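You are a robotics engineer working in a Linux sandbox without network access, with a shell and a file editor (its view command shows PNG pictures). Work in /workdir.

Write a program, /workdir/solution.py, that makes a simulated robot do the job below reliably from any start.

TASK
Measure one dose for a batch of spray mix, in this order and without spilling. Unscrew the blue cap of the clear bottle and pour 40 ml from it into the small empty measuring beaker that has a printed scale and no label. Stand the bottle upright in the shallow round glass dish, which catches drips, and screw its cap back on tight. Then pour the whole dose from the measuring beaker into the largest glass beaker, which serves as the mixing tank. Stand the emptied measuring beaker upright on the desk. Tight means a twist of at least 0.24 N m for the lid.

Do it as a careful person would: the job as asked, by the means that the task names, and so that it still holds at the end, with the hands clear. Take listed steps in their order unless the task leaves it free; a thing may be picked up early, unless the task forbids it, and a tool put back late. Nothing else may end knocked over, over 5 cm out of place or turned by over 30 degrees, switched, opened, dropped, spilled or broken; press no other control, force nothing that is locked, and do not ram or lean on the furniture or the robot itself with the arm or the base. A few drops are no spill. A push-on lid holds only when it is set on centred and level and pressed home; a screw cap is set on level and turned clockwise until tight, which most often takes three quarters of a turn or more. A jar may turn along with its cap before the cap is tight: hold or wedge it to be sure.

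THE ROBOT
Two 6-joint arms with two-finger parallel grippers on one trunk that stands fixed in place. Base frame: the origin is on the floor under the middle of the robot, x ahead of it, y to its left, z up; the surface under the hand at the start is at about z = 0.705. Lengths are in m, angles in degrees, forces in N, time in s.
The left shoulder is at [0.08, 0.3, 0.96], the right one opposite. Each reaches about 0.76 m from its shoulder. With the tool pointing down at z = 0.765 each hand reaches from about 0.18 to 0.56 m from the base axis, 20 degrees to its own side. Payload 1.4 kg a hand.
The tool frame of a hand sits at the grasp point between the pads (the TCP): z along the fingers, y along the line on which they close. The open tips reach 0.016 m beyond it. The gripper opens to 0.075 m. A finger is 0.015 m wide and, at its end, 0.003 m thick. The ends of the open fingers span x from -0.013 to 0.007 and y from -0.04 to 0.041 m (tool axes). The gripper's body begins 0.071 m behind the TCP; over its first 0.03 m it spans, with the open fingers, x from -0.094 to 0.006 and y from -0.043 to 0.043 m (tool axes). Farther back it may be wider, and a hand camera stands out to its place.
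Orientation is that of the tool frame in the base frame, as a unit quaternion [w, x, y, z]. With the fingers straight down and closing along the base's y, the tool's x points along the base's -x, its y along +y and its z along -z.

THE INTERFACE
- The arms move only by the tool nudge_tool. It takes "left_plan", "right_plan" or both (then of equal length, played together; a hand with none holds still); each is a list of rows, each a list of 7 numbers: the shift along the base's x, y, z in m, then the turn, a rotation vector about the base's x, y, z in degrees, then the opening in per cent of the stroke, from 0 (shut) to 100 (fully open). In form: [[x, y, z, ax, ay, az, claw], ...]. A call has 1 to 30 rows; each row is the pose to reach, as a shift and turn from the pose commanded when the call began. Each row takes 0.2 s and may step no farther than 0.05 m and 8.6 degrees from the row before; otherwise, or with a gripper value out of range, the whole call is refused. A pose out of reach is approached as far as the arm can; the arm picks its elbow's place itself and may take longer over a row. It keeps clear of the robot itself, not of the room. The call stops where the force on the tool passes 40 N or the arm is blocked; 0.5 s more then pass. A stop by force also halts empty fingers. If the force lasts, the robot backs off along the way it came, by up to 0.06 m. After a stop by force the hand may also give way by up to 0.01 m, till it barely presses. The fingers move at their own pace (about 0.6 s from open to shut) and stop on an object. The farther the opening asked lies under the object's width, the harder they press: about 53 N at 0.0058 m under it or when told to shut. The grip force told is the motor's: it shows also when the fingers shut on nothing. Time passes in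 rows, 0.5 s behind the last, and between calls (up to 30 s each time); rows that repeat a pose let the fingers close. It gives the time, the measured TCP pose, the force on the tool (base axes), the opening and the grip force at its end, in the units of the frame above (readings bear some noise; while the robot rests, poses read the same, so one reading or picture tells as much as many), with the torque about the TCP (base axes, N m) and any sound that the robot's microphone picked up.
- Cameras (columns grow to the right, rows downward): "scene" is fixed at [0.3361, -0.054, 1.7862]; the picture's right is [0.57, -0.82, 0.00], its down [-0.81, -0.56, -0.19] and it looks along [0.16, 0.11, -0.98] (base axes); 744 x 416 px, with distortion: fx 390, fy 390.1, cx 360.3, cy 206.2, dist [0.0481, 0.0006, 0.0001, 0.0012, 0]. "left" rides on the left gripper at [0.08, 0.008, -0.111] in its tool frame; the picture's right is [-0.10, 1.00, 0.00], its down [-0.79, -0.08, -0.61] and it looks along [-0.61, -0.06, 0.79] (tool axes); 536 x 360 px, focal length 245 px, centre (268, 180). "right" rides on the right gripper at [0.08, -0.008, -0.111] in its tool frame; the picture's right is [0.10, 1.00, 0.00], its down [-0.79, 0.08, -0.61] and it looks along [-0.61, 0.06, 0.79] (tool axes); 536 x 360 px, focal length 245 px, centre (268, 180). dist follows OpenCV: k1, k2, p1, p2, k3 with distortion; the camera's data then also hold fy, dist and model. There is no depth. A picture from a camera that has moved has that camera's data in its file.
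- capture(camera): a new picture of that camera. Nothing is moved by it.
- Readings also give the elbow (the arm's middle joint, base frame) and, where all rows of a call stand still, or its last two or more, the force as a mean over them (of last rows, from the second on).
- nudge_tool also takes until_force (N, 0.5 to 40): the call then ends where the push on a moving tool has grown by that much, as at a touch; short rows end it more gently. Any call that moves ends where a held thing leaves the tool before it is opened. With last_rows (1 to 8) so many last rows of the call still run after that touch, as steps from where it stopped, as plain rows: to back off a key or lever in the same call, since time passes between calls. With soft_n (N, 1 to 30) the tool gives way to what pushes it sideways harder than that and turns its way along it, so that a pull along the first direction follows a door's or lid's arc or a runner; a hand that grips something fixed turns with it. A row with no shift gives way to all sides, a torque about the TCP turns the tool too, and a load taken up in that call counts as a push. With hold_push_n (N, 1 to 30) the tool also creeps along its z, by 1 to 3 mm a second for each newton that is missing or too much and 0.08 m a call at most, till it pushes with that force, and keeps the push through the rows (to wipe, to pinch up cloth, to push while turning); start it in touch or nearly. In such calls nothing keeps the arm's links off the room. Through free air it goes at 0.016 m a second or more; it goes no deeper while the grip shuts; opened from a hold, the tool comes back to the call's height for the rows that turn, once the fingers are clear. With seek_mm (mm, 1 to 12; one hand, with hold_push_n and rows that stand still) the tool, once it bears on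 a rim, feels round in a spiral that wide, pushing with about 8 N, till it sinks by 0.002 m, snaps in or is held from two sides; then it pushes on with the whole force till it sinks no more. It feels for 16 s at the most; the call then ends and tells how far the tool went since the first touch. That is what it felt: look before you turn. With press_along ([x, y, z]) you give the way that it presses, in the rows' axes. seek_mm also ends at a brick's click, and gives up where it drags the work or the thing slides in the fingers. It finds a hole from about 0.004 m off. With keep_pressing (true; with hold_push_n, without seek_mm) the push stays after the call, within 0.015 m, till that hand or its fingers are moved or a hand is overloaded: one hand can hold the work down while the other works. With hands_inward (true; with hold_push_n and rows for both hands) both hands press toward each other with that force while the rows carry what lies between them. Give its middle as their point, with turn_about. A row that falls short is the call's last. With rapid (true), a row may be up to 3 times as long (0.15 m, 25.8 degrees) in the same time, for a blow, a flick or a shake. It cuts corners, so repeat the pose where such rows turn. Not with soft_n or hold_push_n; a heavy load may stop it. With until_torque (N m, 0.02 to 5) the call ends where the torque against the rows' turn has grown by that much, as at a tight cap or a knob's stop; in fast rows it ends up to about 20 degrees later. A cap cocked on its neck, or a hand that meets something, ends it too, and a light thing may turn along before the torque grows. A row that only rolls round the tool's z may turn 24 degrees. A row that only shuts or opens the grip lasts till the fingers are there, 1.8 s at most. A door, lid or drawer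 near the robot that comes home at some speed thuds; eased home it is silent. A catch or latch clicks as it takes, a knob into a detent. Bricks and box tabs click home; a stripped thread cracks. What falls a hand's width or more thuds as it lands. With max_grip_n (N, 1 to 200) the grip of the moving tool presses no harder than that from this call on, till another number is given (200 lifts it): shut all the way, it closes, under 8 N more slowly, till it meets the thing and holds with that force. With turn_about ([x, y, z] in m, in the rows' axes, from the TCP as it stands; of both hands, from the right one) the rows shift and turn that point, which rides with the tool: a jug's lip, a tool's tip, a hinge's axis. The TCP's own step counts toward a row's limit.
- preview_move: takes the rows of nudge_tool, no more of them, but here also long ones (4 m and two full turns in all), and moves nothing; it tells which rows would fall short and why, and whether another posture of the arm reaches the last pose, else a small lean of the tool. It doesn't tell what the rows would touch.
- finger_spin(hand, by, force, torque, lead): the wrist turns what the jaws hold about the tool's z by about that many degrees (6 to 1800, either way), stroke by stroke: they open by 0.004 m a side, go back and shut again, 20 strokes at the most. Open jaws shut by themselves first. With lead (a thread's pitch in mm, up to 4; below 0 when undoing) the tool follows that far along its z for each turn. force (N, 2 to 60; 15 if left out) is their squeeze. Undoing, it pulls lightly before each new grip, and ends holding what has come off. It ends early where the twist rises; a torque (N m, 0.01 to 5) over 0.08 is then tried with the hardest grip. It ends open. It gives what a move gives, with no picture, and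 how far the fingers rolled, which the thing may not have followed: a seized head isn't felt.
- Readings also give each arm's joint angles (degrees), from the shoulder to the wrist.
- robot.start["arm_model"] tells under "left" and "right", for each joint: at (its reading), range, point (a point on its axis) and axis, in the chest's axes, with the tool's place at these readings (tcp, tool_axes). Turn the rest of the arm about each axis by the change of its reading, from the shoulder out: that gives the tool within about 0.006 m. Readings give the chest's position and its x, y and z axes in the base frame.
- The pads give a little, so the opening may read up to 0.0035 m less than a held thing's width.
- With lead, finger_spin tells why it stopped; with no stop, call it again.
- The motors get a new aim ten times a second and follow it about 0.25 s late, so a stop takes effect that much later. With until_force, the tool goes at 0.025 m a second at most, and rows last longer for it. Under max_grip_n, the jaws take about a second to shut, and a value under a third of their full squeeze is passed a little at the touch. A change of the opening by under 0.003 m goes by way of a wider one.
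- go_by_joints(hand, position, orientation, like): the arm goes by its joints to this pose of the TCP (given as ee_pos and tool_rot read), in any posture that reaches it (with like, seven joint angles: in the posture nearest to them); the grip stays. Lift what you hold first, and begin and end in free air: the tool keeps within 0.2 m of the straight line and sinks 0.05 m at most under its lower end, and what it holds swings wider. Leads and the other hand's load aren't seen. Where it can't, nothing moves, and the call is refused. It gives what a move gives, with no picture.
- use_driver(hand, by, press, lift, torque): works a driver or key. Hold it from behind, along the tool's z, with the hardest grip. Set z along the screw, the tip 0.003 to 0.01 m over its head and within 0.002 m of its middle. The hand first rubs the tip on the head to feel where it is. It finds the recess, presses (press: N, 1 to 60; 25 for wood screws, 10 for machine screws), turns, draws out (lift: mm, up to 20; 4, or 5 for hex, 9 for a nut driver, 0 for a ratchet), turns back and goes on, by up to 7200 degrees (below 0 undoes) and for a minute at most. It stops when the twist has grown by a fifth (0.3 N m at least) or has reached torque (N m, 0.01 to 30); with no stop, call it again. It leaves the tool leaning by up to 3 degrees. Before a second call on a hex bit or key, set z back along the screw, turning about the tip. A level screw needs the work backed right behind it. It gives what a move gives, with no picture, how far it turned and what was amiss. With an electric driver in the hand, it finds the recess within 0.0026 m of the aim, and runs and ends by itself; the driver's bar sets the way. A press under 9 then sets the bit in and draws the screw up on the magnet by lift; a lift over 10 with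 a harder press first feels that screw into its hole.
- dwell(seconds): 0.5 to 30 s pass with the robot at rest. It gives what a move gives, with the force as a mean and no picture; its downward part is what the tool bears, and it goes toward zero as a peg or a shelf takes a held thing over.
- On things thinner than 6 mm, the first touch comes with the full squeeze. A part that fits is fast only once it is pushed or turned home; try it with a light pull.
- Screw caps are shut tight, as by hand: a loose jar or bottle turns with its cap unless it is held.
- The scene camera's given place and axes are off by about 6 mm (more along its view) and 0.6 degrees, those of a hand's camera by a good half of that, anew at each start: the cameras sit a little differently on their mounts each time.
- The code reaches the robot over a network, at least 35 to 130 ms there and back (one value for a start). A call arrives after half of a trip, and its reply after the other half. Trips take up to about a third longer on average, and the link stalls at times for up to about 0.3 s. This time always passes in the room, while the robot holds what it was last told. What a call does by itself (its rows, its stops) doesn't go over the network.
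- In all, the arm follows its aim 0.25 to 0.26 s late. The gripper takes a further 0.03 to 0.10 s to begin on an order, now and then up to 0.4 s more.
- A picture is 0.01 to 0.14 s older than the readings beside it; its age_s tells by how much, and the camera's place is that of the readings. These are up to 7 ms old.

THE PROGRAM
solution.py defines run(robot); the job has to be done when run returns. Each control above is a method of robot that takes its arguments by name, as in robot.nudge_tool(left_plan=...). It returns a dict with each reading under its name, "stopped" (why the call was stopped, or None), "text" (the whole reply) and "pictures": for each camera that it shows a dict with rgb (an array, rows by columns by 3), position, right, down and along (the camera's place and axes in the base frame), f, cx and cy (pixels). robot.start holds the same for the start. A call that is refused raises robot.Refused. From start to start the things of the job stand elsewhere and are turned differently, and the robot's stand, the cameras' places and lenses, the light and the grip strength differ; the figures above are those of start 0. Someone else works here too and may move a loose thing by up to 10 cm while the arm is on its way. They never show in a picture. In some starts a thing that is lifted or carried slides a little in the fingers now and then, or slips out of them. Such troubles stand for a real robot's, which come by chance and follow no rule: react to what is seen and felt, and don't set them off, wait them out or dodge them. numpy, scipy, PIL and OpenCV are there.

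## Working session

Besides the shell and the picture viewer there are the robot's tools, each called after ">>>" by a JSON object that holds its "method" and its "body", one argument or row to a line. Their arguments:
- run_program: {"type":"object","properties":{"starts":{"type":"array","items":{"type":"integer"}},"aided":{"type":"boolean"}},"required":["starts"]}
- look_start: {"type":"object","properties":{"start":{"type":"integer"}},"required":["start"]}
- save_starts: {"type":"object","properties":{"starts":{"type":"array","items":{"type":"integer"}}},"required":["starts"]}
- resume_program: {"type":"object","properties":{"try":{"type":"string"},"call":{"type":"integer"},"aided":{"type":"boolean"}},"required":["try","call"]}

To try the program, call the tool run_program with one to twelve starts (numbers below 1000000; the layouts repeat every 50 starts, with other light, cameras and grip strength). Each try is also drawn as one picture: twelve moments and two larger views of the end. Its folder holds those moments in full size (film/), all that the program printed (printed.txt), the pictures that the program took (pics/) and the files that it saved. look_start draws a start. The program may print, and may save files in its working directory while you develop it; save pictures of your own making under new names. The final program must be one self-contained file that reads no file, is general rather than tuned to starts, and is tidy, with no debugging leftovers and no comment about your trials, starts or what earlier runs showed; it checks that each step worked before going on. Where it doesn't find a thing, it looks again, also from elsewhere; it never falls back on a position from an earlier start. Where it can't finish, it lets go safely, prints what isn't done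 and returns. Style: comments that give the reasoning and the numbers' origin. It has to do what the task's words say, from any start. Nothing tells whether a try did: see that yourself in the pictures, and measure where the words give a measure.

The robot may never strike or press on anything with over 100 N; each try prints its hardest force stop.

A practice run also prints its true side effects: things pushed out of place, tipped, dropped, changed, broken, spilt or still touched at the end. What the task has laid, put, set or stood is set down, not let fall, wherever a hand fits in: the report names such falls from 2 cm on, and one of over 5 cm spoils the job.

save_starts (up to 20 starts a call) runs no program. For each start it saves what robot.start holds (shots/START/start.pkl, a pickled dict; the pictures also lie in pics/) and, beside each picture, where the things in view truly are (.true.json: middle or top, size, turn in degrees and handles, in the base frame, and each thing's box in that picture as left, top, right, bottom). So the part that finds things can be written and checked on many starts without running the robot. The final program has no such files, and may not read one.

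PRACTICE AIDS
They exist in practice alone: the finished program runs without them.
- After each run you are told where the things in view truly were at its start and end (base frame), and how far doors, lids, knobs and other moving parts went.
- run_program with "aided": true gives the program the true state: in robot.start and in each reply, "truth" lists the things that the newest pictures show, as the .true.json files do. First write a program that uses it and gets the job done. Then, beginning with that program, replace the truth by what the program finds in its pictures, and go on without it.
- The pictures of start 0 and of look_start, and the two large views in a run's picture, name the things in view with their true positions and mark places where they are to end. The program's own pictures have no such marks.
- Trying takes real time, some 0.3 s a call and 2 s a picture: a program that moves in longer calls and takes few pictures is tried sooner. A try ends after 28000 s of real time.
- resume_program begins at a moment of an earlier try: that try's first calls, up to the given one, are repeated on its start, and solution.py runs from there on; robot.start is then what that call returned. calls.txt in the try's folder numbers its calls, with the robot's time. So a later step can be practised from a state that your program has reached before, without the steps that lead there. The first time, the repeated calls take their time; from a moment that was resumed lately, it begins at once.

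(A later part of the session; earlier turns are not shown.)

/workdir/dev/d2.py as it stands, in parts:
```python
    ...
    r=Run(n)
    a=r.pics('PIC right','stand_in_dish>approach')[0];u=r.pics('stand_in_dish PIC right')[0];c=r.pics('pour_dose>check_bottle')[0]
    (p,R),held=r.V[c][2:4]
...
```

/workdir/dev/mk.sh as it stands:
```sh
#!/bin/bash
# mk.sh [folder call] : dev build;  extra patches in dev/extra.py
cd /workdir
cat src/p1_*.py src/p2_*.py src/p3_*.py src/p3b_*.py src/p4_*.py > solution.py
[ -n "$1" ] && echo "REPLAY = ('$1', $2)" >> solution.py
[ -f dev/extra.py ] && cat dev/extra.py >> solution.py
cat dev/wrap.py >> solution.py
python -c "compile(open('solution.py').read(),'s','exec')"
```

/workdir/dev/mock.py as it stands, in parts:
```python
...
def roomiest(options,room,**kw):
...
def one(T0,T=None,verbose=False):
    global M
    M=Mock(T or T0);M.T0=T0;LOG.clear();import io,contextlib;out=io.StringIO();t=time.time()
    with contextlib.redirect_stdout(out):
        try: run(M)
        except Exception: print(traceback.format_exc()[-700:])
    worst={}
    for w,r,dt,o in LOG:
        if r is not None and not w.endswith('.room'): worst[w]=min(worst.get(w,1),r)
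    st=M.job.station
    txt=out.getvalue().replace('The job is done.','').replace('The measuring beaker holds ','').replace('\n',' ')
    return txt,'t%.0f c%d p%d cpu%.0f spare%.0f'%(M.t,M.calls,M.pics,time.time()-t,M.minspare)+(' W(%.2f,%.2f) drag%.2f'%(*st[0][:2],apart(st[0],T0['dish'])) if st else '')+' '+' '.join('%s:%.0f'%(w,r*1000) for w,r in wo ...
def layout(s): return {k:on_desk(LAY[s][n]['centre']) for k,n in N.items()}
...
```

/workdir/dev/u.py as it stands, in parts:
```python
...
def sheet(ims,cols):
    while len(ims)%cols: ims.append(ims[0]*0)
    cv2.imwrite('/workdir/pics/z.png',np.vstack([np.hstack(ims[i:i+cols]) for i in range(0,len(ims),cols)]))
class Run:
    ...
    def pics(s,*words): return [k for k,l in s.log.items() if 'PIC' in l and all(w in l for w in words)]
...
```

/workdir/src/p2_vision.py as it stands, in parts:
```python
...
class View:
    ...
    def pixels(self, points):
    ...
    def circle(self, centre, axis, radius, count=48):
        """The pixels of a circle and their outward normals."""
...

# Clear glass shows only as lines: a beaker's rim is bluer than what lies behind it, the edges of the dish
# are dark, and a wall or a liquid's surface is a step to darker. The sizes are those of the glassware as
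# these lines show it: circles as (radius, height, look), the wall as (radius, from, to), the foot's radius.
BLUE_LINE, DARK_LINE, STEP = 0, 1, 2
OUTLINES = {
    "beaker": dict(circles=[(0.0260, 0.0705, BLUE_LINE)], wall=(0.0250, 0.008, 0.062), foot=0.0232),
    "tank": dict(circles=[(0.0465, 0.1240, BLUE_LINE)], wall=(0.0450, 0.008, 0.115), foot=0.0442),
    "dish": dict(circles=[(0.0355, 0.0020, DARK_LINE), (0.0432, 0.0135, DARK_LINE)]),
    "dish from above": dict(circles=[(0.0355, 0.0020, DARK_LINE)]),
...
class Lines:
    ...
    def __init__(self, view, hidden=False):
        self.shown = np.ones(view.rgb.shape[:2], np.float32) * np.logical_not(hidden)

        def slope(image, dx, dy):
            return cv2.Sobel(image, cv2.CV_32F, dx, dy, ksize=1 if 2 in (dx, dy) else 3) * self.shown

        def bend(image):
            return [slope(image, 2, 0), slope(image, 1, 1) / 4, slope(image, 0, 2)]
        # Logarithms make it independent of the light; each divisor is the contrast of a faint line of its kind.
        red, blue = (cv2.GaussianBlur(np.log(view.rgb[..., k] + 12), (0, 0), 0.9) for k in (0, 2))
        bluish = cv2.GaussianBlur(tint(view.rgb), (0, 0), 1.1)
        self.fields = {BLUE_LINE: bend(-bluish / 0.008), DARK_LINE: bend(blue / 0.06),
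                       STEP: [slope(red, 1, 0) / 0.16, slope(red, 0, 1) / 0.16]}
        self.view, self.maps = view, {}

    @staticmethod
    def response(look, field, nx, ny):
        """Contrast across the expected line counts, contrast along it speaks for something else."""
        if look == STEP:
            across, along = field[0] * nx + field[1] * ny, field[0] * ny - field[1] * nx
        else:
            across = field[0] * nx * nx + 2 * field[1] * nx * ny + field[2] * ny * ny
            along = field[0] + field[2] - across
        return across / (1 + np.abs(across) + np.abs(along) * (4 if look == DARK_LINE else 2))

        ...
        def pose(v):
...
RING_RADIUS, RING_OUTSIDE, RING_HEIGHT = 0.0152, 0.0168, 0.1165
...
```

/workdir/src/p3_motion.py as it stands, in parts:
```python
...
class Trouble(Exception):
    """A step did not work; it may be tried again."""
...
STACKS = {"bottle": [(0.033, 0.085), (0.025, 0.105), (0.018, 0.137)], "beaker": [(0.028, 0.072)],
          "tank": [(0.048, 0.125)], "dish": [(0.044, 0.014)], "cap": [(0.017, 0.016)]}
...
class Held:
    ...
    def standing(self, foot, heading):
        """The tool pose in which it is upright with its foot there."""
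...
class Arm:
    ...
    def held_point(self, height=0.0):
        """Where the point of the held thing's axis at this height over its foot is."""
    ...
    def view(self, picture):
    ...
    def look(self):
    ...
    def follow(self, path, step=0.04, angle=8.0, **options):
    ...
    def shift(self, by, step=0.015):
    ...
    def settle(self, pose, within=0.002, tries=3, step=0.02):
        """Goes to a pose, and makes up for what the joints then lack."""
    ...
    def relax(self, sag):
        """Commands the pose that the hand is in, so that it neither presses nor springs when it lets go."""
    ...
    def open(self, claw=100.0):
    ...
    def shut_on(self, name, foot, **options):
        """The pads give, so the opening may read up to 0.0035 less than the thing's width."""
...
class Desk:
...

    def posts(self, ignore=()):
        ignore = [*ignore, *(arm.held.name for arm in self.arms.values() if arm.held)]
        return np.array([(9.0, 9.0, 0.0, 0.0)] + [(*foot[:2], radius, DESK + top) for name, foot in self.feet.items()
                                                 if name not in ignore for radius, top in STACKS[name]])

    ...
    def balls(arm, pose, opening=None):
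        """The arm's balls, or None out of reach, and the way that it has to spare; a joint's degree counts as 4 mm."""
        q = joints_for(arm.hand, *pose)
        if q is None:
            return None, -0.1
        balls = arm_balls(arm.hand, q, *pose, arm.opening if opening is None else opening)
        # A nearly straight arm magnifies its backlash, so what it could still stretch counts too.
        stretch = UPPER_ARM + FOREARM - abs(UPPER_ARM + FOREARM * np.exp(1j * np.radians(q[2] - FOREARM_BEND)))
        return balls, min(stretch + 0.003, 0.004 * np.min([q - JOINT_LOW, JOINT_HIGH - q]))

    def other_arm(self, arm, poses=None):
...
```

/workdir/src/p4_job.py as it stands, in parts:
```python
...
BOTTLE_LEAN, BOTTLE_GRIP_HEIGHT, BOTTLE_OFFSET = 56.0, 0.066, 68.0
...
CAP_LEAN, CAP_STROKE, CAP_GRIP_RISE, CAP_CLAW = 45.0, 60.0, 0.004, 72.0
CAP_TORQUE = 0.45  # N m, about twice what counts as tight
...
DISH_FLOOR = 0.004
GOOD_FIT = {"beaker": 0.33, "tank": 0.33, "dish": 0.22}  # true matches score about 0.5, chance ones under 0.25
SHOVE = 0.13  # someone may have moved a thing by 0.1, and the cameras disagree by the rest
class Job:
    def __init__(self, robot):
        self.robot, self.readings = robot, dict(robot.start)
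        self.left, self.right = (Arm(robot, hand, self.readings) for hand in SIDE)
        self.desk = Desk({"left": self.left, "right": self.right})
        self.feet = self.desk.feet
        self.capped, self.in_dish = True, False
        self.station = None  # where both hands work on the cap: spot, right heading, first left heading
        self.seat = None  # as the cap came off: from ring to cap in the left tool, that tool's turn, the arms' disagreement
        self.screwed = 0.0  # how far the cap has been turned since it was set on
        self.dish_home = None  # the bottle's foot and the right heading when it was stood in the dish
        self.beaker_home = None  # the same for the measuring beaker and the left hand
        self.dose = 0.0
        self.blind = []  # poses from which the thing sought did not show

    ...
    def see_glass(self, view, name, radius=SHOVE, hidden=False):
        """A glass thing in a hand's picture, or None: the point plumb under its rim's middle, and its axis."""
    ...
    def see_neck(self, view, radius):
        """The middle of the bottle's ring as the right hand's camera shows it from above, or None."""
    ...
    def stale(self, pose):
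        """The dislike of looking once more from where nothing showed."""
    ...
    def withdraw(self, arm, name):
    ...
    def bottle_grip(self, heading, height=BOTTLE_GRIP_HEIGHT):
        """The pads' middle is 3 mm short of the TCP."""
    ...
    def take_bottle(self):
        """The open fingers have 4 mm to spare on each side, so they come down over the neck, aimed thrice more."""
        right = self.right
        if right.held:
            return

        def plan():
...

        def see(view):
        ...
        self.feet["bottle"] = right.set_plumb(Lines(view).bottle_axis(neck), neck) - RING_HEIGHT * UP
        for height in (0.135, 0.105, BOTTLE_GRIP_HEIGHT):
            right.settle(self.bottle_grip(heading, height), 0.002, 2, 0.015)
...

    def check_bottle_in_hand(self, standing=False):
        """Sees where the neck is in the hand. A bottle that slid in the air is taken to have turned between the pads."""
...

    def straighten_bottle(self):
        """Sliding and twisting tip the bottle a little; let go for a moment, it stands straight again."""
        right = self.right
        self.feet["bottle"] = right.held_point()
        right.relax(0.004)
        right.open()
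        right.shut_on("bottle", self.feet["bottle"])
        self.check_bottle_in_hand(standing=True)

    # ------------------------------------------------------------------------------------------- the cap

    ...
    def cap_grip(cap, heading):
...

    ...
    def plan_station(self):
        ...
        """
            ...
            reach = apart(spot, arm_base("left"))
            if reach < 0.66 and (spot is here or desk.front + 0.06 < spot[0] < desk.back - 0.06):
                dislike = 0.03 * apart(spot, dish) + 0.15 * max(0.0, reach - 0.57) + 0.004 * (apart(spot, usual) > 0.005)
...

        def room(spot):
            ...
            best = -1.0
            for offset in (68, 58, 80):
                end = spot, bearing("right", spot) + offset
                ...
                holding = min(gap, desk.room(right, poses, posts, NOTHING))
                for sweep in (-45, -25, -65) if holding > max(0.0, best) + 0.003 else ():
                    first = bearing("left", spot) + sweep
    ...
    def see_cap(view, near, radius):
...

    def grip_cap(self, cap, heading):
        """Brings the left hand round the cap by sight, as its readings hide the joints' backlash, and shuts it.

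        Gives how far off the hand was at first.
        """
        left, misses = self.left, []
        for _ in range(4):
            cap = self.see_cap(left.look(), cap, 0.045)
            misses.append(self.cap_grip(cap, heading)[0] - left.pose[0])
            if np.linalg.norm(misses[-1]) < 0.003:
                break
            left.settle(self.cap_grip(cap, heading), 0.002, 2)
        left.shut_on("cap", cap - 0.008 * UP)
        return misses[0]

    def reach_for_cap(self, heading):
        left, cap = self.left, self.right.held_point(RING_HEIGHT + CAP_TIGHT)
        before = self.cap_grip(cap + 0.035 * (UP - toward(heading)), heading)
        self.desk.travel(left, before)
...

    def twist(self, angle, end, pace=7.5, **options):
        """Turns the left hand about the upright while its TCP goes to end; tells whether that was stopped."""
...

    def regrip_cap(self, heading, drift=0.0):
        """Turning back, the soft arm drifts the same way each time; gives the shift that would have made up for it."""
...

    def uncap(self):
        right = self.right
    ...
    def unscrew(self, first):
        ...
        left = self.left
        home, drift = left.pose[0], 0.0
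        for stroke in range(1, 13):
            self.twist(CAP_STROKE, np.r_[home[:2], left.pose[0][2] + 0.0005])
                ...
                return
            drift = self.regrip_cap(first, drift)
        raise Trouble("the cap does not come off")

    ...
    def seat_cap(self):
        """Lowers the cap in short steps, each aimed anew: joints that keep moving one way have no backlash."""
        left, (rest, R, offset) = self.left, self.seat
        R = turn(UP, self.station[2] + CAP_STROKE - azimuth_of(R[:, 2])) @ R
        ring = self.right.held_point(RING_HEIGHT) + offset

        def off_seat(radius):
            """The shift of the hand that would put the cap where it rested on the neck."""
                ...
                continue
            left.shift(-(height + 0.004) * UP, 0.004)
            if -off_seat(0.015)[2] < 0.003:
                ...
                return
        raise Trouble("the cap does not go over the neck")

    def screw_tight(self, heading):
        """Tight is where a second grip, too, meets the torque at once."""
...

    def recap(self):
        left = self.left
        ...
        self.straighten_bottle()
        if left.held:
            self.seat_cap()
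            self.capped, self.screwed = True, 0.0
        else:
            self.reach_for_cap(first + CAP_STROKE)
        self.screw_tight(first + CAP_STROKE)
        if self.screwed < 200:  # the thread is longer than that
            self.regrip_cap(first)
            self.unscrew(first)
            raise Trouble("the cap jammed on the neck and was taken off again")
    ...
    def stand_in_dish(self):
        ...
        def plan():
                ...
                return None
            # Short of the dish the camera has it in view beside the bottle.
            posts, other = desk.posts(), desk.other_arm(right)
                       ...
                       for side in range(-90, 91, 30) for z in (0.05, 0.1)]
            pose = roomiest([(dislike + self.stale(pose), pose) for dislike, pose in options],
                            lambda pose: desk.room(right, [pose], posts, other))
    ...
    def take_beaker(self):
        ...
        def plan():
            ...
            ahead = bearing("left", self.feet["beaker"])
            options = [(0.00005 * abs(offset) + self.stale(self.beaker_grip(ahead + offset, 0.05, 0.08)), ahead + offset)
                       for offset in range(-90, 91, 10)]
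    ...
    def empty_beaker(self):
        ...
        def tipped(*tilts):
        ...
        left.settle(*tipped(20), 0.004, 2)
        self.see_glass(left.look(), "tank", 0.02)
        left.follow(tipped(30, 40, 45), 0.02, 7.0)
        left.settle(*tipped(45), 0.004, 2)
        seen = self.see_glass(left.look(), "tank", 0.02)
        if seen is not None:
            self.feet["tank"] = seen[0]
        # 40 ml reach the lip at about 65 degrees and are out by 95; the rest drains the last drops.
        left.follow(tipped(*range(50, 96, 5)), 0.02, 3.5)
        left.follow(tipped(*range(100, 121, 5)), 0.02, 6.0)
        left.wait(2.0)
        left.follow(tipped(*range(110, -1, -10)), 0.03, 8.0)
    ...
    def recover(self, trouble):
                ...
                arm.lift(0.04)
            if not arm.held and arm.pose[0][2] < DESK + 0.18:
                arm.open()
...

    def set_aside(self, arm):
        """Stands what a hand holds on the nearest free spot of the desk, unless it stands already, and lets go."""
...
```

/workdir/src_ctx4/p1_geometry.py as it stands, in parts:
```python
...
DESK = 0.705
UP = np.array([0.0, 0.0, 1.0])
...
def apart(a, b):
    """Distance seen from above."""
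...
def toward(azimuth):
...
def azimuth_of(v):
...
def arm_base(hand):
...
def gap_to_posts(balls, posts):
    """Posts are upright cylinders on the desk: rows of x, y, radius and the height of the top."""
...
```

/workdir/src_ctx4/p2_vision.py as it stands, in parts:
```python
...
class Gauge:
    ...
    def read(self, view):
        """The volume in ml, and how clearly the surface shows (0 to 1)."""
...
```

```bash
cd /workdir; cp -r src src_bak7; python - <<'E'
import re
def sub(f,a,b,n=1):
    s=open(f).read(); assert s.count(a)==n,(f,a[:60],s.count(a)); open(f,'w').write(s.replace(a,b))
def between(f,a,b,new):
    s=open(f).read(); i=s.index(a); j=s.index(b,i); open(f,'w').write(s[:i]+new+s[j:])
V,M,J='src/p2_vision.py','src/p3_motion.py','src/p4_job.py'
sub(M,"min(stretch + 0.003,","min(0.55 * stretch + 0.003,")
# dish look
sub(V,"""# Clear glass shows only as lines: a beaker's rim is bluer than what lies behind it, the edges of the dish
# are dark, and a wall or a liquid's surface is a step to darker. The sizes are those of the glassware as
# these lines show it: circles as (radius, height, look), the wall as (radius, from, to), the foot's radius.
BLUE_LINE, DARK_LINE, STEP = 0, 1, 2""","""# Clear glass shows only as lines: a beaker's rim is bluer than what lies behind it, the edges of the dish
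# are dark (from close by, the inner one is a faint band), and a wall or a liquid's surface is a step to
# darker. The sizes are those of the glassware as these lines show it: circles as (radius, height, look),
# the wall as (radius, from, to), and the foot's radius.
BLUE_LINE, DARK_LINE, DARK_BAND, STEP = range(4)""")
sub(V,'"dish": dict(circles=[(0.0355, 0.0020, DARK_LINE),','"dish": dict(circles=[(0.0355, 0.0020, DARK_BAND),')
sub(V,"""        self.fields = {BLUE_LINE: bend(-bluish / 0.008), DARK_LINE: bend(blue / 0.06),
""","""        self.fields = {BLUE_LINE: bend(-bluish / 0.008), DARK_LINE: bend(blue / 0.06),
                       DARK_BAND: bend(cv2.GaussianBlur(blue, (0, 0), 1.3) / 0.01),
""")
sub(V,"(4 if look == DARK_LINE else 2)","(2 if look in (BLUE_LINE, STEP) else 4)")
sub(J,'"dish": 0.22}  # true matches score about 0.5, chance ones under 0.25','"dish": 0.24}  # a little over what chance matches score')
sub(J,"""        self.seat = None  # as the cap came off: from ring to cap in the left tool, that tool's turn, the arms' disagreement
""","""        self.cap_reach = 0.66  # how far from its base the left arm is trusted to work on the cap
        self.seat = None  # as the cap came off: from ring to cap in the left tool, that tool's turn, the arms' disagreement
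""")
# bottle
between(J,"        for height in (0.135, 0.105, BOTTLE_GRIP_HEIGHT):","    def check_bottle_in_hand",'''        self.grip_bottle(heading, (0.135, 0.105, BOTTLE_GRIP_HEIGHT))

    def grip_bottle(self, heading, heights):
        """Looks at the neck from each of the heights, and shuts the hand where it was last seen."""
        right = self.right
        for height in heights:
            right.settle(self.bottle_grip(heading, height), 0.002, 2, 0.015)
            neck = self.see_neck(right.look(), 0.015)
            if neck is None:
                raise Trouble("the bottle is not under the right hand")
            self.feet["bottle"] = neck - RING_HEIGHT * UP
        right.settle(self.bottle_grip(heading), 0.003, 2)
        right.shut_on("bottle", self.feet["bottle"])
        self.check_bottle_in_hand(standing=True)

''')
between(J,"    def straighten_bottle","    # ------------------------------------------------------------------------------------------- the cap",'''    def straighten_bottle(self):
        """The bottle may have tipped or slid in the fingers; let go, it stands straight and is gripped as at first."""
        right = self.right
        self.feet["bottle"] = right.held_point()
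        right.relax(0.004)
        right.open()
        self.grip_bottle(right.heading, (BOTTLE_GRIP_HEIGHT,))

''')
# station
sub(J,"if reach < 0.66 and","if reach < self.cap_reach and")
sub(J,"for offset in (68, 58, 80):","for offset in (80, 68, 92, 58):")
sub(J,"for sweep in (-45, -25, -65) if","for sweep in (-50, -58, -65, -42) if")
between(J,"    def grip_cap","    def reach_for_cap",'''    def grip_cap(self, cap, heading):
        """Brings the left hand round the cap by sight, as its readings hide the joints' backlash, and shuts it."""
        left = self.left
        for _ in range(5):
            cap = self.see_cap(left.look(), cap, 0.045)
            goal = self.cap_grip(cap, heading)
            miss = np.linalg.norm(goal[0] - left.pose[0])
            if miss < 0.003:
                break
            if self.desk.balls(left, goal)[1] < 0.003:
                self.cap_reach = apart(self.station[0], arm_base("left")) - 0.03
                raise Trouble("the cap is at the end of the left arm's reach")
            left.settle(goal, 0.002, 2)
        if miss > 0.008:
            raise Trouble("the left hand does not come to rest round the cap")
        left.shut_on("cap", cap - 0.008 * UP)

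''')
between(J,"    def regrip_cap","    def uncap",'''    def regrip_cap(self, heading):
        left = self.left
        cap = left.held_point(0.008)
        left.open(CAP_CLAW)
        self.twist(heading - left.heading, left.pose[0], 8.4)
        self.grip_cap(cap, heading)

''')
sub(J,"        home, drift = left.pose[0], 0.0\n","        home = left.pose[0]\n")
sub(J,"            drift = self.regrip_cap(first, drift)\n","            self.regrip_cap(first)\n")
sub(J,'''        """Lowers the cap in short steps, each aimed anew: joints that keep moving one way have no backlash."""
''','''        """Lowers the cap in short steps, each aimed anew: joints that keep moving one way have no backlash.

        Gives how far under the hand its command has got in pressing the cap on.
        """
''')
between(J,"            left.shift(-(height + 0.004) * UP, 0.004)","        raise Trouble(\"the cap does not go over",'''            pressed = 0.0
            while pressed < 0.022:  # some 7 N with these soft joints
                step, z = np.clip(height + 0.004, 0.006, 0.014), left.pose[0][2]
                left.shift(-step * UP, 0.004)
                pressed += step - (z - left.pose[0][2])
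                height = -off_seat(0.015)[2]
                if height < 0.003:
                    return pressed
            left.shift(pressed * UP)
''')
between(J,"    def screw_tight","    def recap",'''    def screw_tight(self, heading, pressed):
        """Tight is where a second grip, too, meets the torque at once."""
        left, right = self.left, self.right
        home, stopped = left.pose[0], False
        for _ in range(13):
            before, stopped_before = left.heading - right.heading, stopped
            stopped = self.twist(-CAP_STROKE, np.r_[home[:2], left.pose[0][2] - 0.0015], 7.5 if self.screwed < 170 else 4.0,
                                 may_stop=True, until_torque=CAP_TORQUE)
            turned = before - (left.heading - right.heading)
            self.screwed += turned
            if stopped and stopped_before and turned < 22:
                return
            if pressed > 0.004 and not stopped:  # the thread has caught; still pressing, the open hand would sink
                left.shift(pressed * UP)
            pressed = 0.0
            self.regrip_cap(heading)
        raise Trouble("the cap turns without getting tight")

''')
sub(J,'''        if left.held:
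            self.seat_cap()
            self.capped''','''        pressed = 0.0
        if left.held:
            pressed = self.seat_cap()
            self.capped''')
sub(J,"self.screw_tight(first + CAP_STROKE)","self.screw_tight(first + CAP_STROKE, pressed)")
# dish
between(J,"            # Short of the dish the camera","            pose = roomiest([(dislike + self.stale(pose), pose) for dislike, pose in options],",'''            # From here the camera has the dish in view beside the bottle.
            posts, other = desk.posts(), desk.other_arm(right)
            options = [(0.0002 * abs(abs(side) - 55) + 0.05 * abs(z - 0.05) + 0.1 * abs(distance - 0.14),
                        right.held.standing(dish - distance * toward(heading + side) + z * UP, heading))
                       for side in (-85, -70, -55, -40, 40, 55, 70, 85) for distance in (0.14, 0.11) for z in (0.05, 0.1)]
''')
# tank
between(J,'        self.see_glass(left.look(), "tank", 0.02)\n        left.follow(tipped(30',"        # 40 ml reach",'''        seen = self.see_glass(left.look(), "tank", 0.02)
        if seen is None:
            raise Trouble("the tank is not under the measuring beaker")
        self.feet["tank"] = seen[0]
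        left.follow(tipped(30, 40, 45), 0.02, 7.0)
        left.settle(*tipped(45), 0.004, 2)
''')
s=open(J).read().replace("0.05, 0.08)","0.06, 0.06)"); open(J,'w').write(s)
between(J,"            if not arm.held and arm.pose[0][2] < DESK + 0.18:","    def set_aside",'''            tip = np.r_[arm.pose[0], 0.0][None]
            gap, name = min([(1.0, "")] + [(gap_to_posts(tip, self.desk.stack(name)), name) for name in self.feet])
            if not arm.held and gap < 0.06:
                arm.open()
                self.withdraw(arm, name)

''')
between(M,"    def posts(self","    @staticmethod\n    def balls",'''    def stack(self, name):
        return np.array([(*self.feet[name][:2], radius, DESK + top) for radius, top in STACKS[name]])

    def posts(self, ignore=()):
        ignore = [*ignore, *(arm.held.name for arm in self.arms.values() if arm.held)]
        return np.vstack([(9.0, 9.0, 0.0, 0.0)] + [self.stack(name) for name in self.feet if name not in ignore])

''')
E
grep -n "0.06, 0.06)" src/p4_job.py | cut -c1-170; time python dev/mock.py 2>&1 | cut -c1-220 | tail -24
```

```text
660:            options = [(0.00005 * abs(offset) + self.stale(self.beaker_grip(ahead + offset, 0.06, 0.06)), ahead + offset)
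663:                left, [self.beaker_grip(h, *by) for by in ((0, 0), (0.015, 0.03), (0.06, 0.06))], posts, other, STROKE))
664:            return None if heading is None else (self.beaker_grip(heading, 0.06, 0.06), heading)
708:        left.settle(self.beaker_grip(self.beaker_home[1], 0.06, 0.06), 0.01, 1)
0 39.9 ml.   t260 c161 p55 cpu2 spare15 W(0.43,-0.11) drag0.12 plan_station:19 plan_emptying:17
1 39.9 ml.   t269 c165 p55 cpu2 spare17 W(0.32,-0.18) drag0.22 plan_emptying:17
2 39.9 ml.   t258 c161 p55 cpu3 spare8 W(0.40,-0.16) drag0.12 take_beaker.plan:13 plan_emptying:17
3 39.9 ml.   t274 c168 p56 cpu2 spare8 W(0.42,-0.14) drag0.24 plan_emptying:17
4 39.9 ml.   t266 c167 p56 cpu2 spare15 W(0.38,-0.14) drag0.19 take_bottle.plan:18 plan_emptying:17
5 39.9 ml.   t267 c163 p55 cpu2 spare5 W(0.42,-0.14) drag0.21 plan_emptying:17
6 39.9 ml.   t268 c165 p55 cpu2 spare15 W(0.42,-0.14) drag0.21 plan_emptying:17
7 39.9 ml.   t270 c167 p56 cpu2 spare8 W(0.38,-0.16) drag0.17 plan_station:17 plan_emptying:17
8 39.9 ml.   t269 c167 p56 cpu4 spare7 W(0.42,-0.14) drag0.19 plan_emptying:17
9 39.9 ml.   t264 c163 p55 cpu2 spare5 W(0.42,-0.16) drag0.20 plan_station:14 plan_pour:14 take_beaker.plan:18 plan_emptying:17
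10 39.9 ml.   t262 c163 p55 cpu2 spare12 W(0.42,-0.14) drag0.16 plan_emptying:17
11 39.9 ml.   t264 c163 p55 cpu1 spare15 W(0.40,-0.16) drag0.18 plan_emptying:17
12 39.9 ml.   t260 c161 p55 cpu1 spare5 W(0.42,-0.14) drag0.13 plan_emptying:17
13 39.9 ml.   t262 c161 p55 cpu2 spare8 W(0.38,-0.14) drag0.14 plan_emptying:17
14 39.9 ml.   t260 c159 p55 cpu2 spare21 W(0.32,-0.18) drag0.06 plan_station:13 plan_emptying:17
15 39.9 ml.   t265 c163 p55 cpu1 spare17 W(0.38,-0.14) drag0.16 plan_emptying:17
16 39.9 ml.   t264 c167 p56 cpu2 spare3 W(0.42,-0.14) drag0.14 plan_pour:11 plan_emptying:6
17 39.9 ml.   t261 c165 p56 cpu2 spare6 W(0.40,-0.10) drag0.11 plan_emptying:17
18 39.9 ml.   t278 c170 p56 cpu1 spare15 W(0.40,-0.16) drag0.28 plan_emptying:17
19 39.9 ml.   t269 c165 p55 cpu2 spare14 W(0.42,-0.14) drag0.25 plan_emptying:17
real	0m39.363s
user	0m39.158s
sys	0m0.200s
```

```bash
cd /workdir/dev; cat > dv.py <<'E'
from u import *
exec(open('/workdir/src/p3_motion.py').read())
r=Run('012_start4');k=r.pics('PIC right','stand_in_dish>approach')[0]
v=r.view(k);(p,R),h=r.V[k][2:4];foot=p+R@h[1];head=azimuth_of(R[:,2])
im=v.rgb.astype(np.uint8)[...,::-1].copy()
for side in (-85,-70,-55,-40,40,55,70,85):
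  for d,c in ((.14,(0,0,255)),(.11,(0,255,0))):
    px=v.pixels(circle(foot-.05*UP+d*toward(head+side),UP,.043))
    cv2.polylines(im,[px.astype(np.int32)],True,c,1)
    cv2.putText(im,str(side),tuple(px.mean(0).astype(int).tolist()),0,.35,c,1)
cv2.imwrite('/workdir/pics/z.png',im)
E
python dv.py 2>&1 | tail -3
```

```text
(no output)
```

View /workdir/pics/z.png

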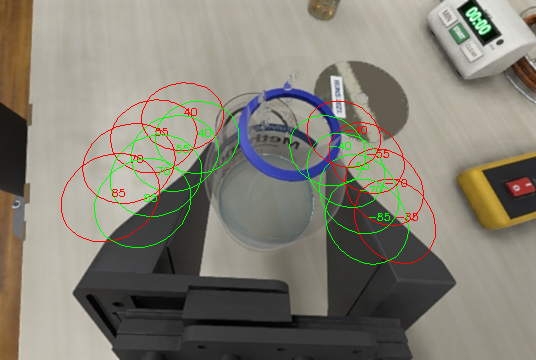

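```bash
cd /workdir; python - <<'E'
J='src/p4_job.py';s=open(J).read()
s=s.replace("0.0002 * abs(abs(side) - 55) + 0.05 * abs(z - 0.05) + 0.1 * abs(distance - 0.14),","0.0002 * abs(abs(side) - 60) + 0.05 * (z - 0.05) + 0.15 * (0.17 - distance),")
s=s.replace("for side in (-85, -70, -55, -40, 40, 55, 70, 85) for distance in (0.14, 0.11) for z in (0.05, 0.1)]","for side in (-75, -60, -45, 45, 60, 75) for distance in (0.17, 0.14, 0.11) for z in (0.05, 0.1)]")
open(J,'w').write(s)
E
cat >> dev/mock.py <<'E'
E
sed -i "s/^    return txt,'t%.0f/    dv=[o for w,r,dt,o in LOG if w=='stand_in_dish.plan' and o is not None and not np.isscalar(o)]\n    if dv: txt+=' dv%.2f'%apart(dv[0][0],T0['dish'])\n    return txt,'t%.0f/" dev/mock.py; python dev/mock.py 2>&1 | cut -c1-60 | tail -20 | awk '{printf "%s %s %s %s; ",$1,$2,$4,$8}'; dev/mk.sh; ls dev/extra.py
```

```text
0 39.9 dv0.17 cpu2; 1 39.9 dv0.17 cpu2; 2 39.9 dv0.17 cpu2; 3 39.9 dv0.17 cpu2; 4 39.9 dv0.17 cpu2; 5 39.9 dv0.17 cpu2; 6 39.9 dv0.17 cpu2; 7 39.9 dv0.17 cpu2; 8 39.9 dv0.17 cpu4; 9 39.9 dv0.17 cpu2; 10 39.9 dv0.17 cpu2; 11 39.9 dv0.17 cpu2; 12 39.9 dv0.17 cpu2; 13 39.9 dv0.17 cpu2; 14 39.9 dv0.17 cpu2; 15 39.9 dv0.17 cpu1; 16 39.9 dv0.17 cpu2; 17 39.9 dv0.17 cpu2; 18 39.9 dv0.17 cpu2; 19 39.9 dv0.17 cpu2; ls: cannot access 'dev/extra.py': No such file or directory
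```

>>> {"method": "run_program", "body": {
  "starts": [1,7,8,11,13,14,16,19],
  "aided": true
}}

```text
start 1: the program ran to its end; ended at 371 s after 324 calls; force stops 0; side effects: none; picture: runs/013_start1/film.png
truly, at the start (base frame, m): working methanol bottle middle [0.365, -0.266, 0.771], turned 162.0 degrees; one hundred millilitre beaker middle [0.4, -0.07, 0.741], turned -90.0 degrees; petri dish middle [0.47, -0.347, 0.712], turned -99.0 degrees; large beaker middle [0.434, 0.245, 0.768], turned 167.0 degrees; preparation desk middle [0.65, 0.275, 0.354], turned -90.0 degrees; lid middle [0.365, -0.266, 0.833], turned 162.0 degrees; white bench wipe middle [0.594, 0.268, 0.708], its own corners [[0.52, 0.336, 0.708], [0.526, 0.199, 0.71], [0.664, 0.2, 0.708], [0.657, 0.338, 0.71]], 100% lying open; blank data disc middle [0.61, -0.3, 0.706], turned -107.0 degrees; solvent beaker middle [0.58, 0.47, 0.741], turned -90.0 degrees; red-capped sample vial middle [0.57, 0.12, 0.725], turned -110.0 degrees; extract beaker middle [0.61, -0.15, 0.735], turned -90.0 degrees; sample vial middle [0.61, 0.12, 0.725], turned -72.0 degrees; green-capped standard vial middle [0.57, 0.08, 0.725], turned -101.0 degrees; sample vial middle [0.61, 0.1, 0.725], turned -85.0 degrees; sample vial middle [0.61, 0.08, 0.725], turned -98.0 degrees; white-capped blank vial middle [0.57, 0.04, 0.725], turned -74.0 degrees
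truly, at the end (base frame, m): working methanol bottle middle [0.475, -0.343, 0.775], turned 156.0 degrees; one hundred millilitre beaker middle [0.373, 0.116, 0.741], turned -74.0 degrees; petri dish middle [0.472, -0.337, 0.712], turned -106.0 degrees; large beaker middle [0.433, 0.246, 0.768], turned 166.0 degrees; preparation desk middle [0.65, 0.275, 0.354], turned -90.0 degrees; red-capped sample vial middle [0.57, 0.12, 0.725], turned -110.0 degrees; green-capped standard vial middle [0.57, 0.08, 0.725], turned -101.0 degrees; white-capped blank vial middle [0.57, 0.04, 0.725], turned -74.0 degrees; vial rack of the day middle [0.59, 0.05, 0.714], turned -90.0 degrees; sample vial middle [0.61, 0.12, 0.725], turned -72.0 degrees; sample vial middle [0.61, 0.1, 0.725], turned -85.0 degrees; sample vial middle [0.61, 0.08, 0.725], turned -98.0 degrees; sample vial middle [0.61, 0.04, 0.725], turned -107.0 degrees; sample vial middle [0.61, 0.02, 0.725], turned -70.0 degrees; white bench wipe middle [0.594, 0.268, 0.708], its own corners [[0.52, 0.336, 0.708], [0.526, 0.199, 0.71], [0.664, 0.2, 0.708], [0.657, 0.338, 0.71]], 100% lying open; lid middle [0.475, -0.343, 0.837], turned -105.0 degrees
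truly, parts that move: sniffer switch turns from -7 (shut) to 7 (open) degrees: -7 at the start, -7 to -7 on the way, -7 at the end; timer clear key slides from 0 (shut) to 2 (open) mm: -0 at the start, -0 to -0 on the way, -0 at the end; timer start key slides from 0 (shut) to 2 (open) mm: -0 at the start, -0 to -0 on the way, -0 at the end; timer min key slides from 0 (shut) to 2 (open) mm: -0 at the start, -0 to -0 on the way, -0 at the end
The measuring beaker holds 41.2 ml.
While trying to stand the bottle in the dish: the dish is not under the bottle
While trying to pour the dose into the tank: the tank is not under the measuring beaker
While trying to pour the dose into the tank: the tank is not under the measuring beaker
While trying to pour the dose into the tank: the tank is not under the measuring beaker
Not done: pour the dose into the tank; stand the measuring beaker on the desk.

start 7: the program ran to its end; ended at 343 s after 289 calls; force stops 0; side effects: none; picture: runs/013_start7/film.png
truly, at the start (base frame, m): working methanol bottle middle [0.38, -0.157, 0.771], turned -118.0 degrees; one hundred millilitre beaker middle [0.45, -0.02, 0.741], turned -90.0 degrees; petri dish middle [0.423, -0.32, 0.712], turned -28.0 degrees; large beaker middle [0.512, 0.293, 0.768], turned -79.0 degrees; preparation desk middle [0.7, 0.325, 0.354], turned -90.0 degrees; lid middle [0.38, -0.157, 0.833], turned -118.0 degrees; white bench wipe middle [0.644, 0.318, 0.708], its own corners [[0.57, 0.386, 0.708], [0.576, 0.249, 0.71], [0.714, 0.25, 0.708], [0.707, 0.388, 0.71]], 100% lying open; red-capped sample vial middle [0.62, 0.17, 0.725], turned -110.0 degrees; blank data disc middle [0.66, -0.25, 0.706], turned -107.0 degrees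; green-capped standard vial middle [0.62, 0.13, 0.725], turned -101.0 degrees; sample vial middle [0.66, 0.17, 0.725], turned -72.0 degrees; sample vial middle [0.66, 0.15, 0.725], turned -85.0 degrees; white-capped blank vial middle [0.62, 0.09, 0.725], turned -74.0 degrees; sample vial middle [0.66, 0.13, 0.725], turned -98.0 degrees; solvent beaker middle [0.63, 0.52, 0.741], turned -90.0 degrees; vial rack of the day middle [0.64, 0.1, 0.714], turned -90.0 degrees
truly, at the end (base frame, m): working methanol bottle middle [0.423, -0.309, 0.775], turned -153.0 degrees; one hundred millilitre beaker middle [0.452, -0.025, 0.741], turned -90.0 degrees; petri dish middle [0.429, -0.308, 0.712], turned -23.0 degrees; large beaker middle [0.512, 0.293, 0.768], turned -79.0 degrees; preparation desk middle [0.7, 0.325, 0.354], turned -90.0 degrees; lid middle [0.423, -0.309, 0.837], turned -132.0 degrees
truly, parts that move: sniffer switch turns from -7 (shut) to 7 (open) degrees: -7 at the start, -7 to -7 on the way, -7 at the end; timer start key slides from 0 (shut) to 2 (open) mm: -0 at the start, -0 to -0 on the way, -0 at the end; timer clear key slides from 0 (shut) to 2 (open) mm: -0 at the start, -0 to -0 on the way, -0 at the end; timer min key slides from 0 (shut) to 2 (open) mm: -0 at the start, -0 to -0 on the way, -0 at the end
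The measuring beaker holds 40.3 ml.
The job is done.

start 8: the program ran to its end; ended at 364 s after 338 calls; force stops 0; side effects: petri dish was pushed out of place; picture: runs/013_start8/film.png
truly, at the start (base frame, m): working methanol bottle middle [0.297, -0.239, 0.771], turned 56.0 degrees; one hundred millilitre beaker middle [0.4, 0.03, 0.741], turned -90.0 degrees; petri dish middle [0.452, -0.323, 0.712], turned -136.0 degrees; large beaker middle [0.353, 0.24, 0.768], turned -98.0 degrees; preparation desk middle [0.65, 0.375, 0.354], turned -90.0 degrees; lid middle [0.297, -0.239, 0.833], turned 56.0 degrees; red-capped sample vial middle [0.57, 0.22, 0.725], turned -110.0 degrees; green-capped standard vial middle [0.57, 0.18, 0.725], turned -101.0 degrees; white bench wipe middle [0.594, 0.368, 0.708], its own corners [[0.52, 0.436, 0.708], [0.526, 0.299, 0.71], [0.664, 0.3, 0.708], [0.657, 0.438, 0.71]], 100% lying open; sample vial middle [0.61, 0.22, 0.725], turned -72.0 degrees; white-capped blank vial middle [0.57, 0.14, 0.725], turned -74.0 degrees; sample vial middle [0.61, 0.2, 0.725], turned -85.0 degrees; sample vial middle [0.61, 0.18, 0.725], turned -98.0 degrees; blank data disc middle [0.61, -0.2, 0.706], turned -107.0 degrees; vial rack of the day middle [0.59, 0.15, 0.714], turned -90.0 degrees; sample vial middle [0.61, 0.14, 0.725], turned -107.0 degrees
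truly, at the end (base frame, m): working methanol bottle middle [0.463, -0.317, 0.771], turned 37.0 degrees; one hundred millilitre beaker middle [0.405, 0.027, 0.741], turned -89.0 degrees; petri dish middle [0.439, -0.394, 0.712], turned -116.0 degrees; large beaker middle [0.353, 0.24, 0.768], turned -98.0 degrees; preparation desk middle [0.65, 0.375, 0.354], turned -90.0 degrees; lid middle [0.463, -0.317, 0.833], turned 63.0 degrees; white chromatograph oven door middle [0.307, -0.803, 0.957], turned to 0.0 degrees (shut 0.0, open 100.0)
truly, parts that move: white chromatograph oven door turns from 0 (shut) to 100 (open) degrees: 0 at the start, 0 to 0 on the way, 0 at the end; timer min key slides from 0 (shut) to 2 (open) mm: -0 at the start, -0 to -0 on the way, -0 at the end; timer start key slides from 0 (shut) to 2 (open) mm: -0 at the start, -0 to -0 on the way, -0 at the end; timer clear key slides from 0 (shut) to 2 (open) mm: -0 at the start, -0 to -0 on the way, -0 at the end; sniffer switch turns from -7 (shut) to 7 (open) degrees: -7 at the start, -7 to -7 on the way, -7 at the end
The measuring beaker holds 39.9 ml.
The job is done.

start 11: the program ran to its end; ended at 321 s after 257 calls; force stops 0; side effects: none; picture: runs/013_start11/film.png
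truly, at the start (base frame, m): working methanol bottle middle [0.387, -0.255, 0.771], turned 115.0 degrees; one hundred millilitre beaker middle [0.45, -0.07, 0.741], turned -90.0 degrees; petri dish middle [0.507, -0.299, 0.712], turned -158.0 degrees; large beaker middle [0.429, 0.184, 0.768], turned 166.0 degrees; preparation desk middle [0.7, 0.275, 0.354], turned -90.0 degrees; lid middle [0.387, -0.255, 0.833], turned 115.0 degrees; white bench wipe middle [0.644, 0.268, 0.708], its own corners [[0.57, 0.336, 0.708], [0.576, 0.199, 0.71], [0.714, 0.2, 0.708], [0.707, 0.338, 0.71]], 100% lying open; blank data disc middle [0.66, -0.3, 0.706], turned -107.0 degrees; solvent beaker middle [0.63, 0.47, 0.741], turned -90.0 degrees; red-capped sample vial middle [0.62, 0.12, 0.725], turned -110.0 degrees; extract beaker middle [0.66, -0.15, 0.735], turned -90.0 degrees; green-capped standard vial middle [0.62, 0.08, 0.725], turned -101.0 degrees; sample vial middle [0.66, 0.12, 0.725], turned -72.0 degrees; sample vial middle [0.66, 0.1, 0.725], turned -85.0 degrees; white-capped blank vial middle [0.62, 0.04, 0.725], turned -74.0 degrees; sample vial middle [0.66, 0.08, 0.725], turned -98.0 degrees
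truly, at the end (base frame, m): working methanol bottle middle [0.511, -0.292, 0.775], turned 107.0 degrees; one hundred millilitre beaker middle [0.453, -0.077, 0.741], turned -90.0 degrees; petri dish middle [0.508, -0.285, 0.712], turned -154.0 degrees; large beaker middle [0.429, 0.184, 0.768], turned 166.0 degrees; preparation desk middle [0.7, 0.275, 0.354], turned -90.0 degrees; lid middle [0.511, -0.292, 0.837], turned 141.0 degrees
truly, parts that move: timer start key slides from 0 (shut) to 2 (open) mm: -0 at the start, -0 to -0 on the way, -0 at the end; timer min key slides from 0 (shut) to 2 (open) mm: -0 at the start, -0 to -0 on the way, -0 at the end; timer clear key slides from 0 (shut) to 2 (open) mm: -0 at the start, -0 to -0 on the way, -0 at the end
The measuring beaker holds 39.3 ml.
The job is done.

start 13: the program ran to its end; ended at 364 s after 333 calls; force stops 0; side effects: none; picture: runs/013_start13/film.png
truly, at the start (base frame, m): working methanol bottle middle [0.372, -0.325, 0.771], turned 42.0 degrees; one hundred millilitre beaker middle [0.45, -0.02, 0.741], turned -90.0 degrees; petri dish middle [0.515, -0.172, 0.712], turned 63.0 degrees; large beaker middle [0.435, 0.221, 0.768], turned -66.0 degrees; preparation desk middle [0.7, 0.325, 0.354], turned -90.0 degrees; lid middle [0.372, -0.325, 0.833], turned 42.0 degrees; white bench wipe middle [0.644, 0.318, 0.708], its own corners [[0.57, 0.386, 0.708], [0.576, 0.249, 0.71], [0.714, 0.25, 0.708], [0.707, 0.388, 0.71]], 100% lying open; red-capped sample vial middle [0.62, 0.17, 0.725], turned -110.0 degrees; blank data disc middle [0.66, -0.25, 0.706], turned -107.0 degrees; green-capped standard vial middle [0.62, 0.13, 0.725], turned -101.0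 degrees; sample vial middle [0.66, 0.17, 0.725], turned -72.0 degrees; sample vial middle [0.66, 0.15, 0.725], turned -85.0 degrees; white-capped blank vial middle [0.62, 0.09, 0.725], turned -74.0 degrees; solvent beaker middle [0.63, 0.52, 0.741], turned -90.0 degrees; sample vial middle [0.66, 0.13, 0.725], turned -98.0 degrees; vial rack of the day middle [0.64, 0.1, 0.714], turned -90.0 degrees
truly, at the end (base frame, m): working methanol bottle middle [0.514, -0.167, 0.775], turned 59.0 degrees; one hundred millilitre beaker middle [0.45, -0.024, 0.741], turned -84.0 degrees; petri dish middle [0.51, -0.163, 0.712], turned 66.0 degrees; large beaker middle [0.435, 0.221, 0.768], turned -66.0 degrees; preparation desk middle [0.7, 0.325, 0.354], turned -90.0 degrees; lid middle [0.514, -0.167, 0.837], turned 89.0 degrees
truly, parts that move: sniffer switch turns from -7 (shut) to 7 (open) degrees: -7 at the start, -7 to -7 on the way, -7 at the end; timer clear key slides from 0 (shut) to 2 (open) mm: -0 at the start, -0 to -0 on the way, -0 at the end; timer min key slides from 0 (shut) to 2 (open) mm: -0 at the start, -0 to -0 on the way, -0 at the end; timer start key slides from 0 (shut) to 2 (open) mm: -0 at the start, -0 to -0 on the way, -0 at the end
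The measuring beaker holds 39.4 ml.
The job is done.

start 14: the program ran to its end; ended at 532 s after 585 calls; force stops 0; side effects: none; picture: runs/013_start14/film.png
truly, at the start (base frame, m): working methanol bottle middle [0.362, -0.327, 0.771], turned 51.0 degrees; one hundred millilitre beaker middle [0.4, -0.07, 0.741], turned -90.0 degrees; petri dish middle [0.382, -0.191, 0.712], turned -149.0 degrees; large beaker middle [0.325, 0.169, 0.768], turned -83.0 degrees; preparation desk middle [0.65, 0.275, 0.354], turned -90.0 degrees; lid middle [0.362, -0.327, 0.833], turned 51.0 degrees; white bench wipe middle [0.594, 0.268, 0.708], its own corners [[0.52, 0.336, 0.708], [0.526, 0.199, 0.71], [0.664, 0.2, 0.708], [0.657, 0.338, 0.71]], 100% lying open; blank data disc middle [0.61, -0.3, 0.706], turned -107.0 degrees; solvent beaker middle [0.58, 0.47, 0.741], turned -90.0 degrees; red-capped sample vial middle [0.57, 0.12, 0.725], turned -110.0 degrees; extract beaker middle [0.61, -0.15, 0.735], turned -90.0 degrees; sample vial middle [0.61, 0.12, 0.725], turned -72.0 degrees; green-capped standard vial middle [0.57, 0.08, 0.725], turned -101.0 degrees; sample vial middle [0.61, 0.1, 0.725], turned -85.0 degrees; sample vial middle [0.61, 0.08, 0.725], turned -98.0 degrees; white-capped blank vial middle [0.57, 0.04, 0.725], turned -74.0 degrees
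truly, at the end (base frame, m): working methanol bottle middle [0.382, -0.185, 0.775], turned 69.0 degrees; one hundred millilitre beaker middle [0.399, -0.072, 0.741], turned -92.0 degrees; petri dish middle [0.379, -0.18, 0.712], turned -142.0 degrees; large beaker middle [0.325, 0.169, 0.768], turned -83.0 degrees; preparation desk middle [0.65, 0.275, 0.354], turned -90.0 degrees; lid middle [0.382, -0.185, 0.837], turned 88.0 degrees; solvent beaker middle [0.58, 0.47, 0.741], turned -90.0 degrees
truly, parts that move: timer clear key slides from 0 (shut) to 2 (open) mm: -0 at the start, -0 to -0 on the way, -0 at the end; timer start key slides from 0 (shut) to 2 (open) mm: -0 at the start, -0 to -0 on the way, -0 at the end; timer min key slides from 0 (shut) to 2 (open) mm: -0 at the start, -0 to -0 on the way, -0 at the end; sniffer switch turns from -7 (shut) to 7 (open) degrees: -7 at the start, -7 to -7 on the way, -7 at the end
The measuring beaker holds 41.8 ml.
While trying to screw the cap on tight: the cap does not go over the neck
While trying to screw the cap on tight: the cap does not go over the neck
The job is done.

start 16: the program ran to its end; ended at 344 s after 287 calls; force stops 0; side effects: petri dish was pushed out of place; picture: runs/013_start16/film.png
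truly, at the start (base frame, m): working methanol bottle middle [0.409, -0.057, 0.771], turned 111.0 degrees; one hundred millilitre beaker middle [0.5, 0.03, 0.741], turned -90.0 degrees; petri dish middle [0.526, -0.236, 0.712], turned 106.0 degrees; large beaker middle [0.561, 0.191, 0.768], turned 9.0 degrees; preparation desk middle [0.75, 0.375, 0.354], turned -90.0 degrees; lid middle [0.409, -0.057, 0.833], turned 111.0 degrees; red-capped sample vial middle [0.67, 0.22, 0.725], turned -110.0 degrees; green-capped standard vial middle [0.67, 0.18, 0.725], turned -101.0 degrees; white bench wipe middle [0.694, 0.368, 0.708], its own corners [[0.62, 0.436, 0.708], [0.626, 0.299, 0.71], [0.764, 0.3, 0.708], [0.757, 0.438, 0.71]], 100% lying open; white-capped blank vial middle [0.67, 0.14, 0.725], turned -74.0 degrees; sample vial middle [0.71, 0.22, 0.725], turned -72.0 degrees; sample vial middle [0.71, 0.2, 0.725], turned -85.0 degrees; sample vial middle [0.71, 0.18, 0.725], turned -98.0 degrees; vial rack of the day middle [0.69, 0.15, 0.714], turned -90.0 degrees; blank data disc middle [0.71, -0.2, 0.706], turned -107.0 degrees; sample vial middle [0.71, 0.14, 0.725], turned -107.0 degrees
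truly, at the end (base frame, m): working methanol bottle middle [0.524, -0.23, 0.771], turned 117.0 degrees; one hundred millilitre beaker middle [0.503, 0.023, 0.741], turned -93.0 degrees; petri dish middle [0.548, -0.304, 0.712], turned 101.0 degrees; large beaker middle [0.561, 0.191, 0.768], turned 8.0 degrees; preparation desk middle [0.75, 0.375, 0.354], turned -90.0 degrees; lid middle [0.524, -0.23, 0.833], turned 116.0 degrees
truly, parts that move: timer start key slides from 0 (shut) to 2 (open) mm: -0 at the start, -0 to -0 on the way, -0 at the end; timer min key slides from 0 (shut) to 2 (open) mm: -0 at the start, -0 to -0 on the way, -0 at the end; timer clear key slides from 0 (shut) to 2 (open) mm: -0 at the start, -0 to -0 on the way, -0 at the end
While trying to pour 40 ml into the measuring beaker: the right hand has no clear way
The measuring beaker holds 39.6 ml.
While trying to screw the cap on tight: the bottle is not under the right hand
The job is done.

start 19: the program ran to its end; ended at 335 s after 287 calls; force stops 0; side effects: none; picture: runs/013_start19/film.png
truly, at the start (base frame, m): working methanol bottle middle [0.517, -0.186, 0.771], turned 105.0 degrees; one hundred millilitre beaker middle [0.45, -0.02, 0.741], turned -90.0 degrees; petri dish middle [0.538, -0.36, 0.712], turned 91.0 degrees; large beaker middle [0.475, 0.288, 0.768], turned 53.0 degrees; preparation desk middle [0.7, 0.325, 0.354], turned -90.0 degrees; lid middle [0.517, -0.186, 0.833], turned 105.0 degrees; red-capped sample vial middle [0.62, 0.17, 0.725], turned -110.0 degrees; white bench wipe middle [0.644, 0.318, 0.708], its own corners [[0.57, 0.386, 0.708], [0.576, 0.249, 0.71], [0.714, 0.25, 0.708], [0.707, 0.388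, 0.71]], 100% lying open; blank data disc middle [0.66, -0.25, 0.706], turned -107.0 degrees; green-capped standard vial middle [0.62, 0.13, 0.725], turned -101.0 degrees; sample vial middle [0.66, 0.17, 0.725], turned -72.0 degrees; sample vial middle [0.66, 0.15, 0.725], turned -85.0 degrees; white-capped blank vial middle [0.62, 0.09, 0.725], turned -74.0 degrees; solvent beaker middle [0.63, 0.52, 0.741], turned -90.0 degrees; sample vial middle [0.66, 0.13, 0.725], turned -98.0 degrees; vial rack of the day middle [0.64, 0.1, 0.714], turned -90.0 degrees
truly, at the end (base frame, m): working methanol bottle middle [0.546, -0.355, 0.775], turned 74.0 degrees; one hundred millilitre beaker middle [0.455, -0.019, 0.741], turned -89.0 degrees; petri dish middle [0.544, -0.349, 0.712], turned 91.0 degrees; large beaker middle [0.475, 0.288, 0.768], turned 53.0 degrees; preparation desk middle [0.7, 0.325, 0.354], turned -90.0 degrees; lid middle [0.546, -0.355, 0.837], turned 98.0 degrees
truly, parts that move: timer start key slides from 0 (shut) to 2 (open) mm: -0 at the start, -0 to -0 on the way, -0 at the end; timer min key slides from 0 (shut) to 2 (open) mm: -0 at the start, -0 to -0 on the way, -0 at the end; timer clear key slides from 0 (shut) to 2 (open) mm: -0 at the start, -0 to -0 on the way, -0 at the end; sniffer switch turns from -7 (shut) to 7 (open) degrees: -7 at the start, -7 to -7 on the way, -7 at the end
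The measuring beaker holds 39.8 ml.
The job is done.
```

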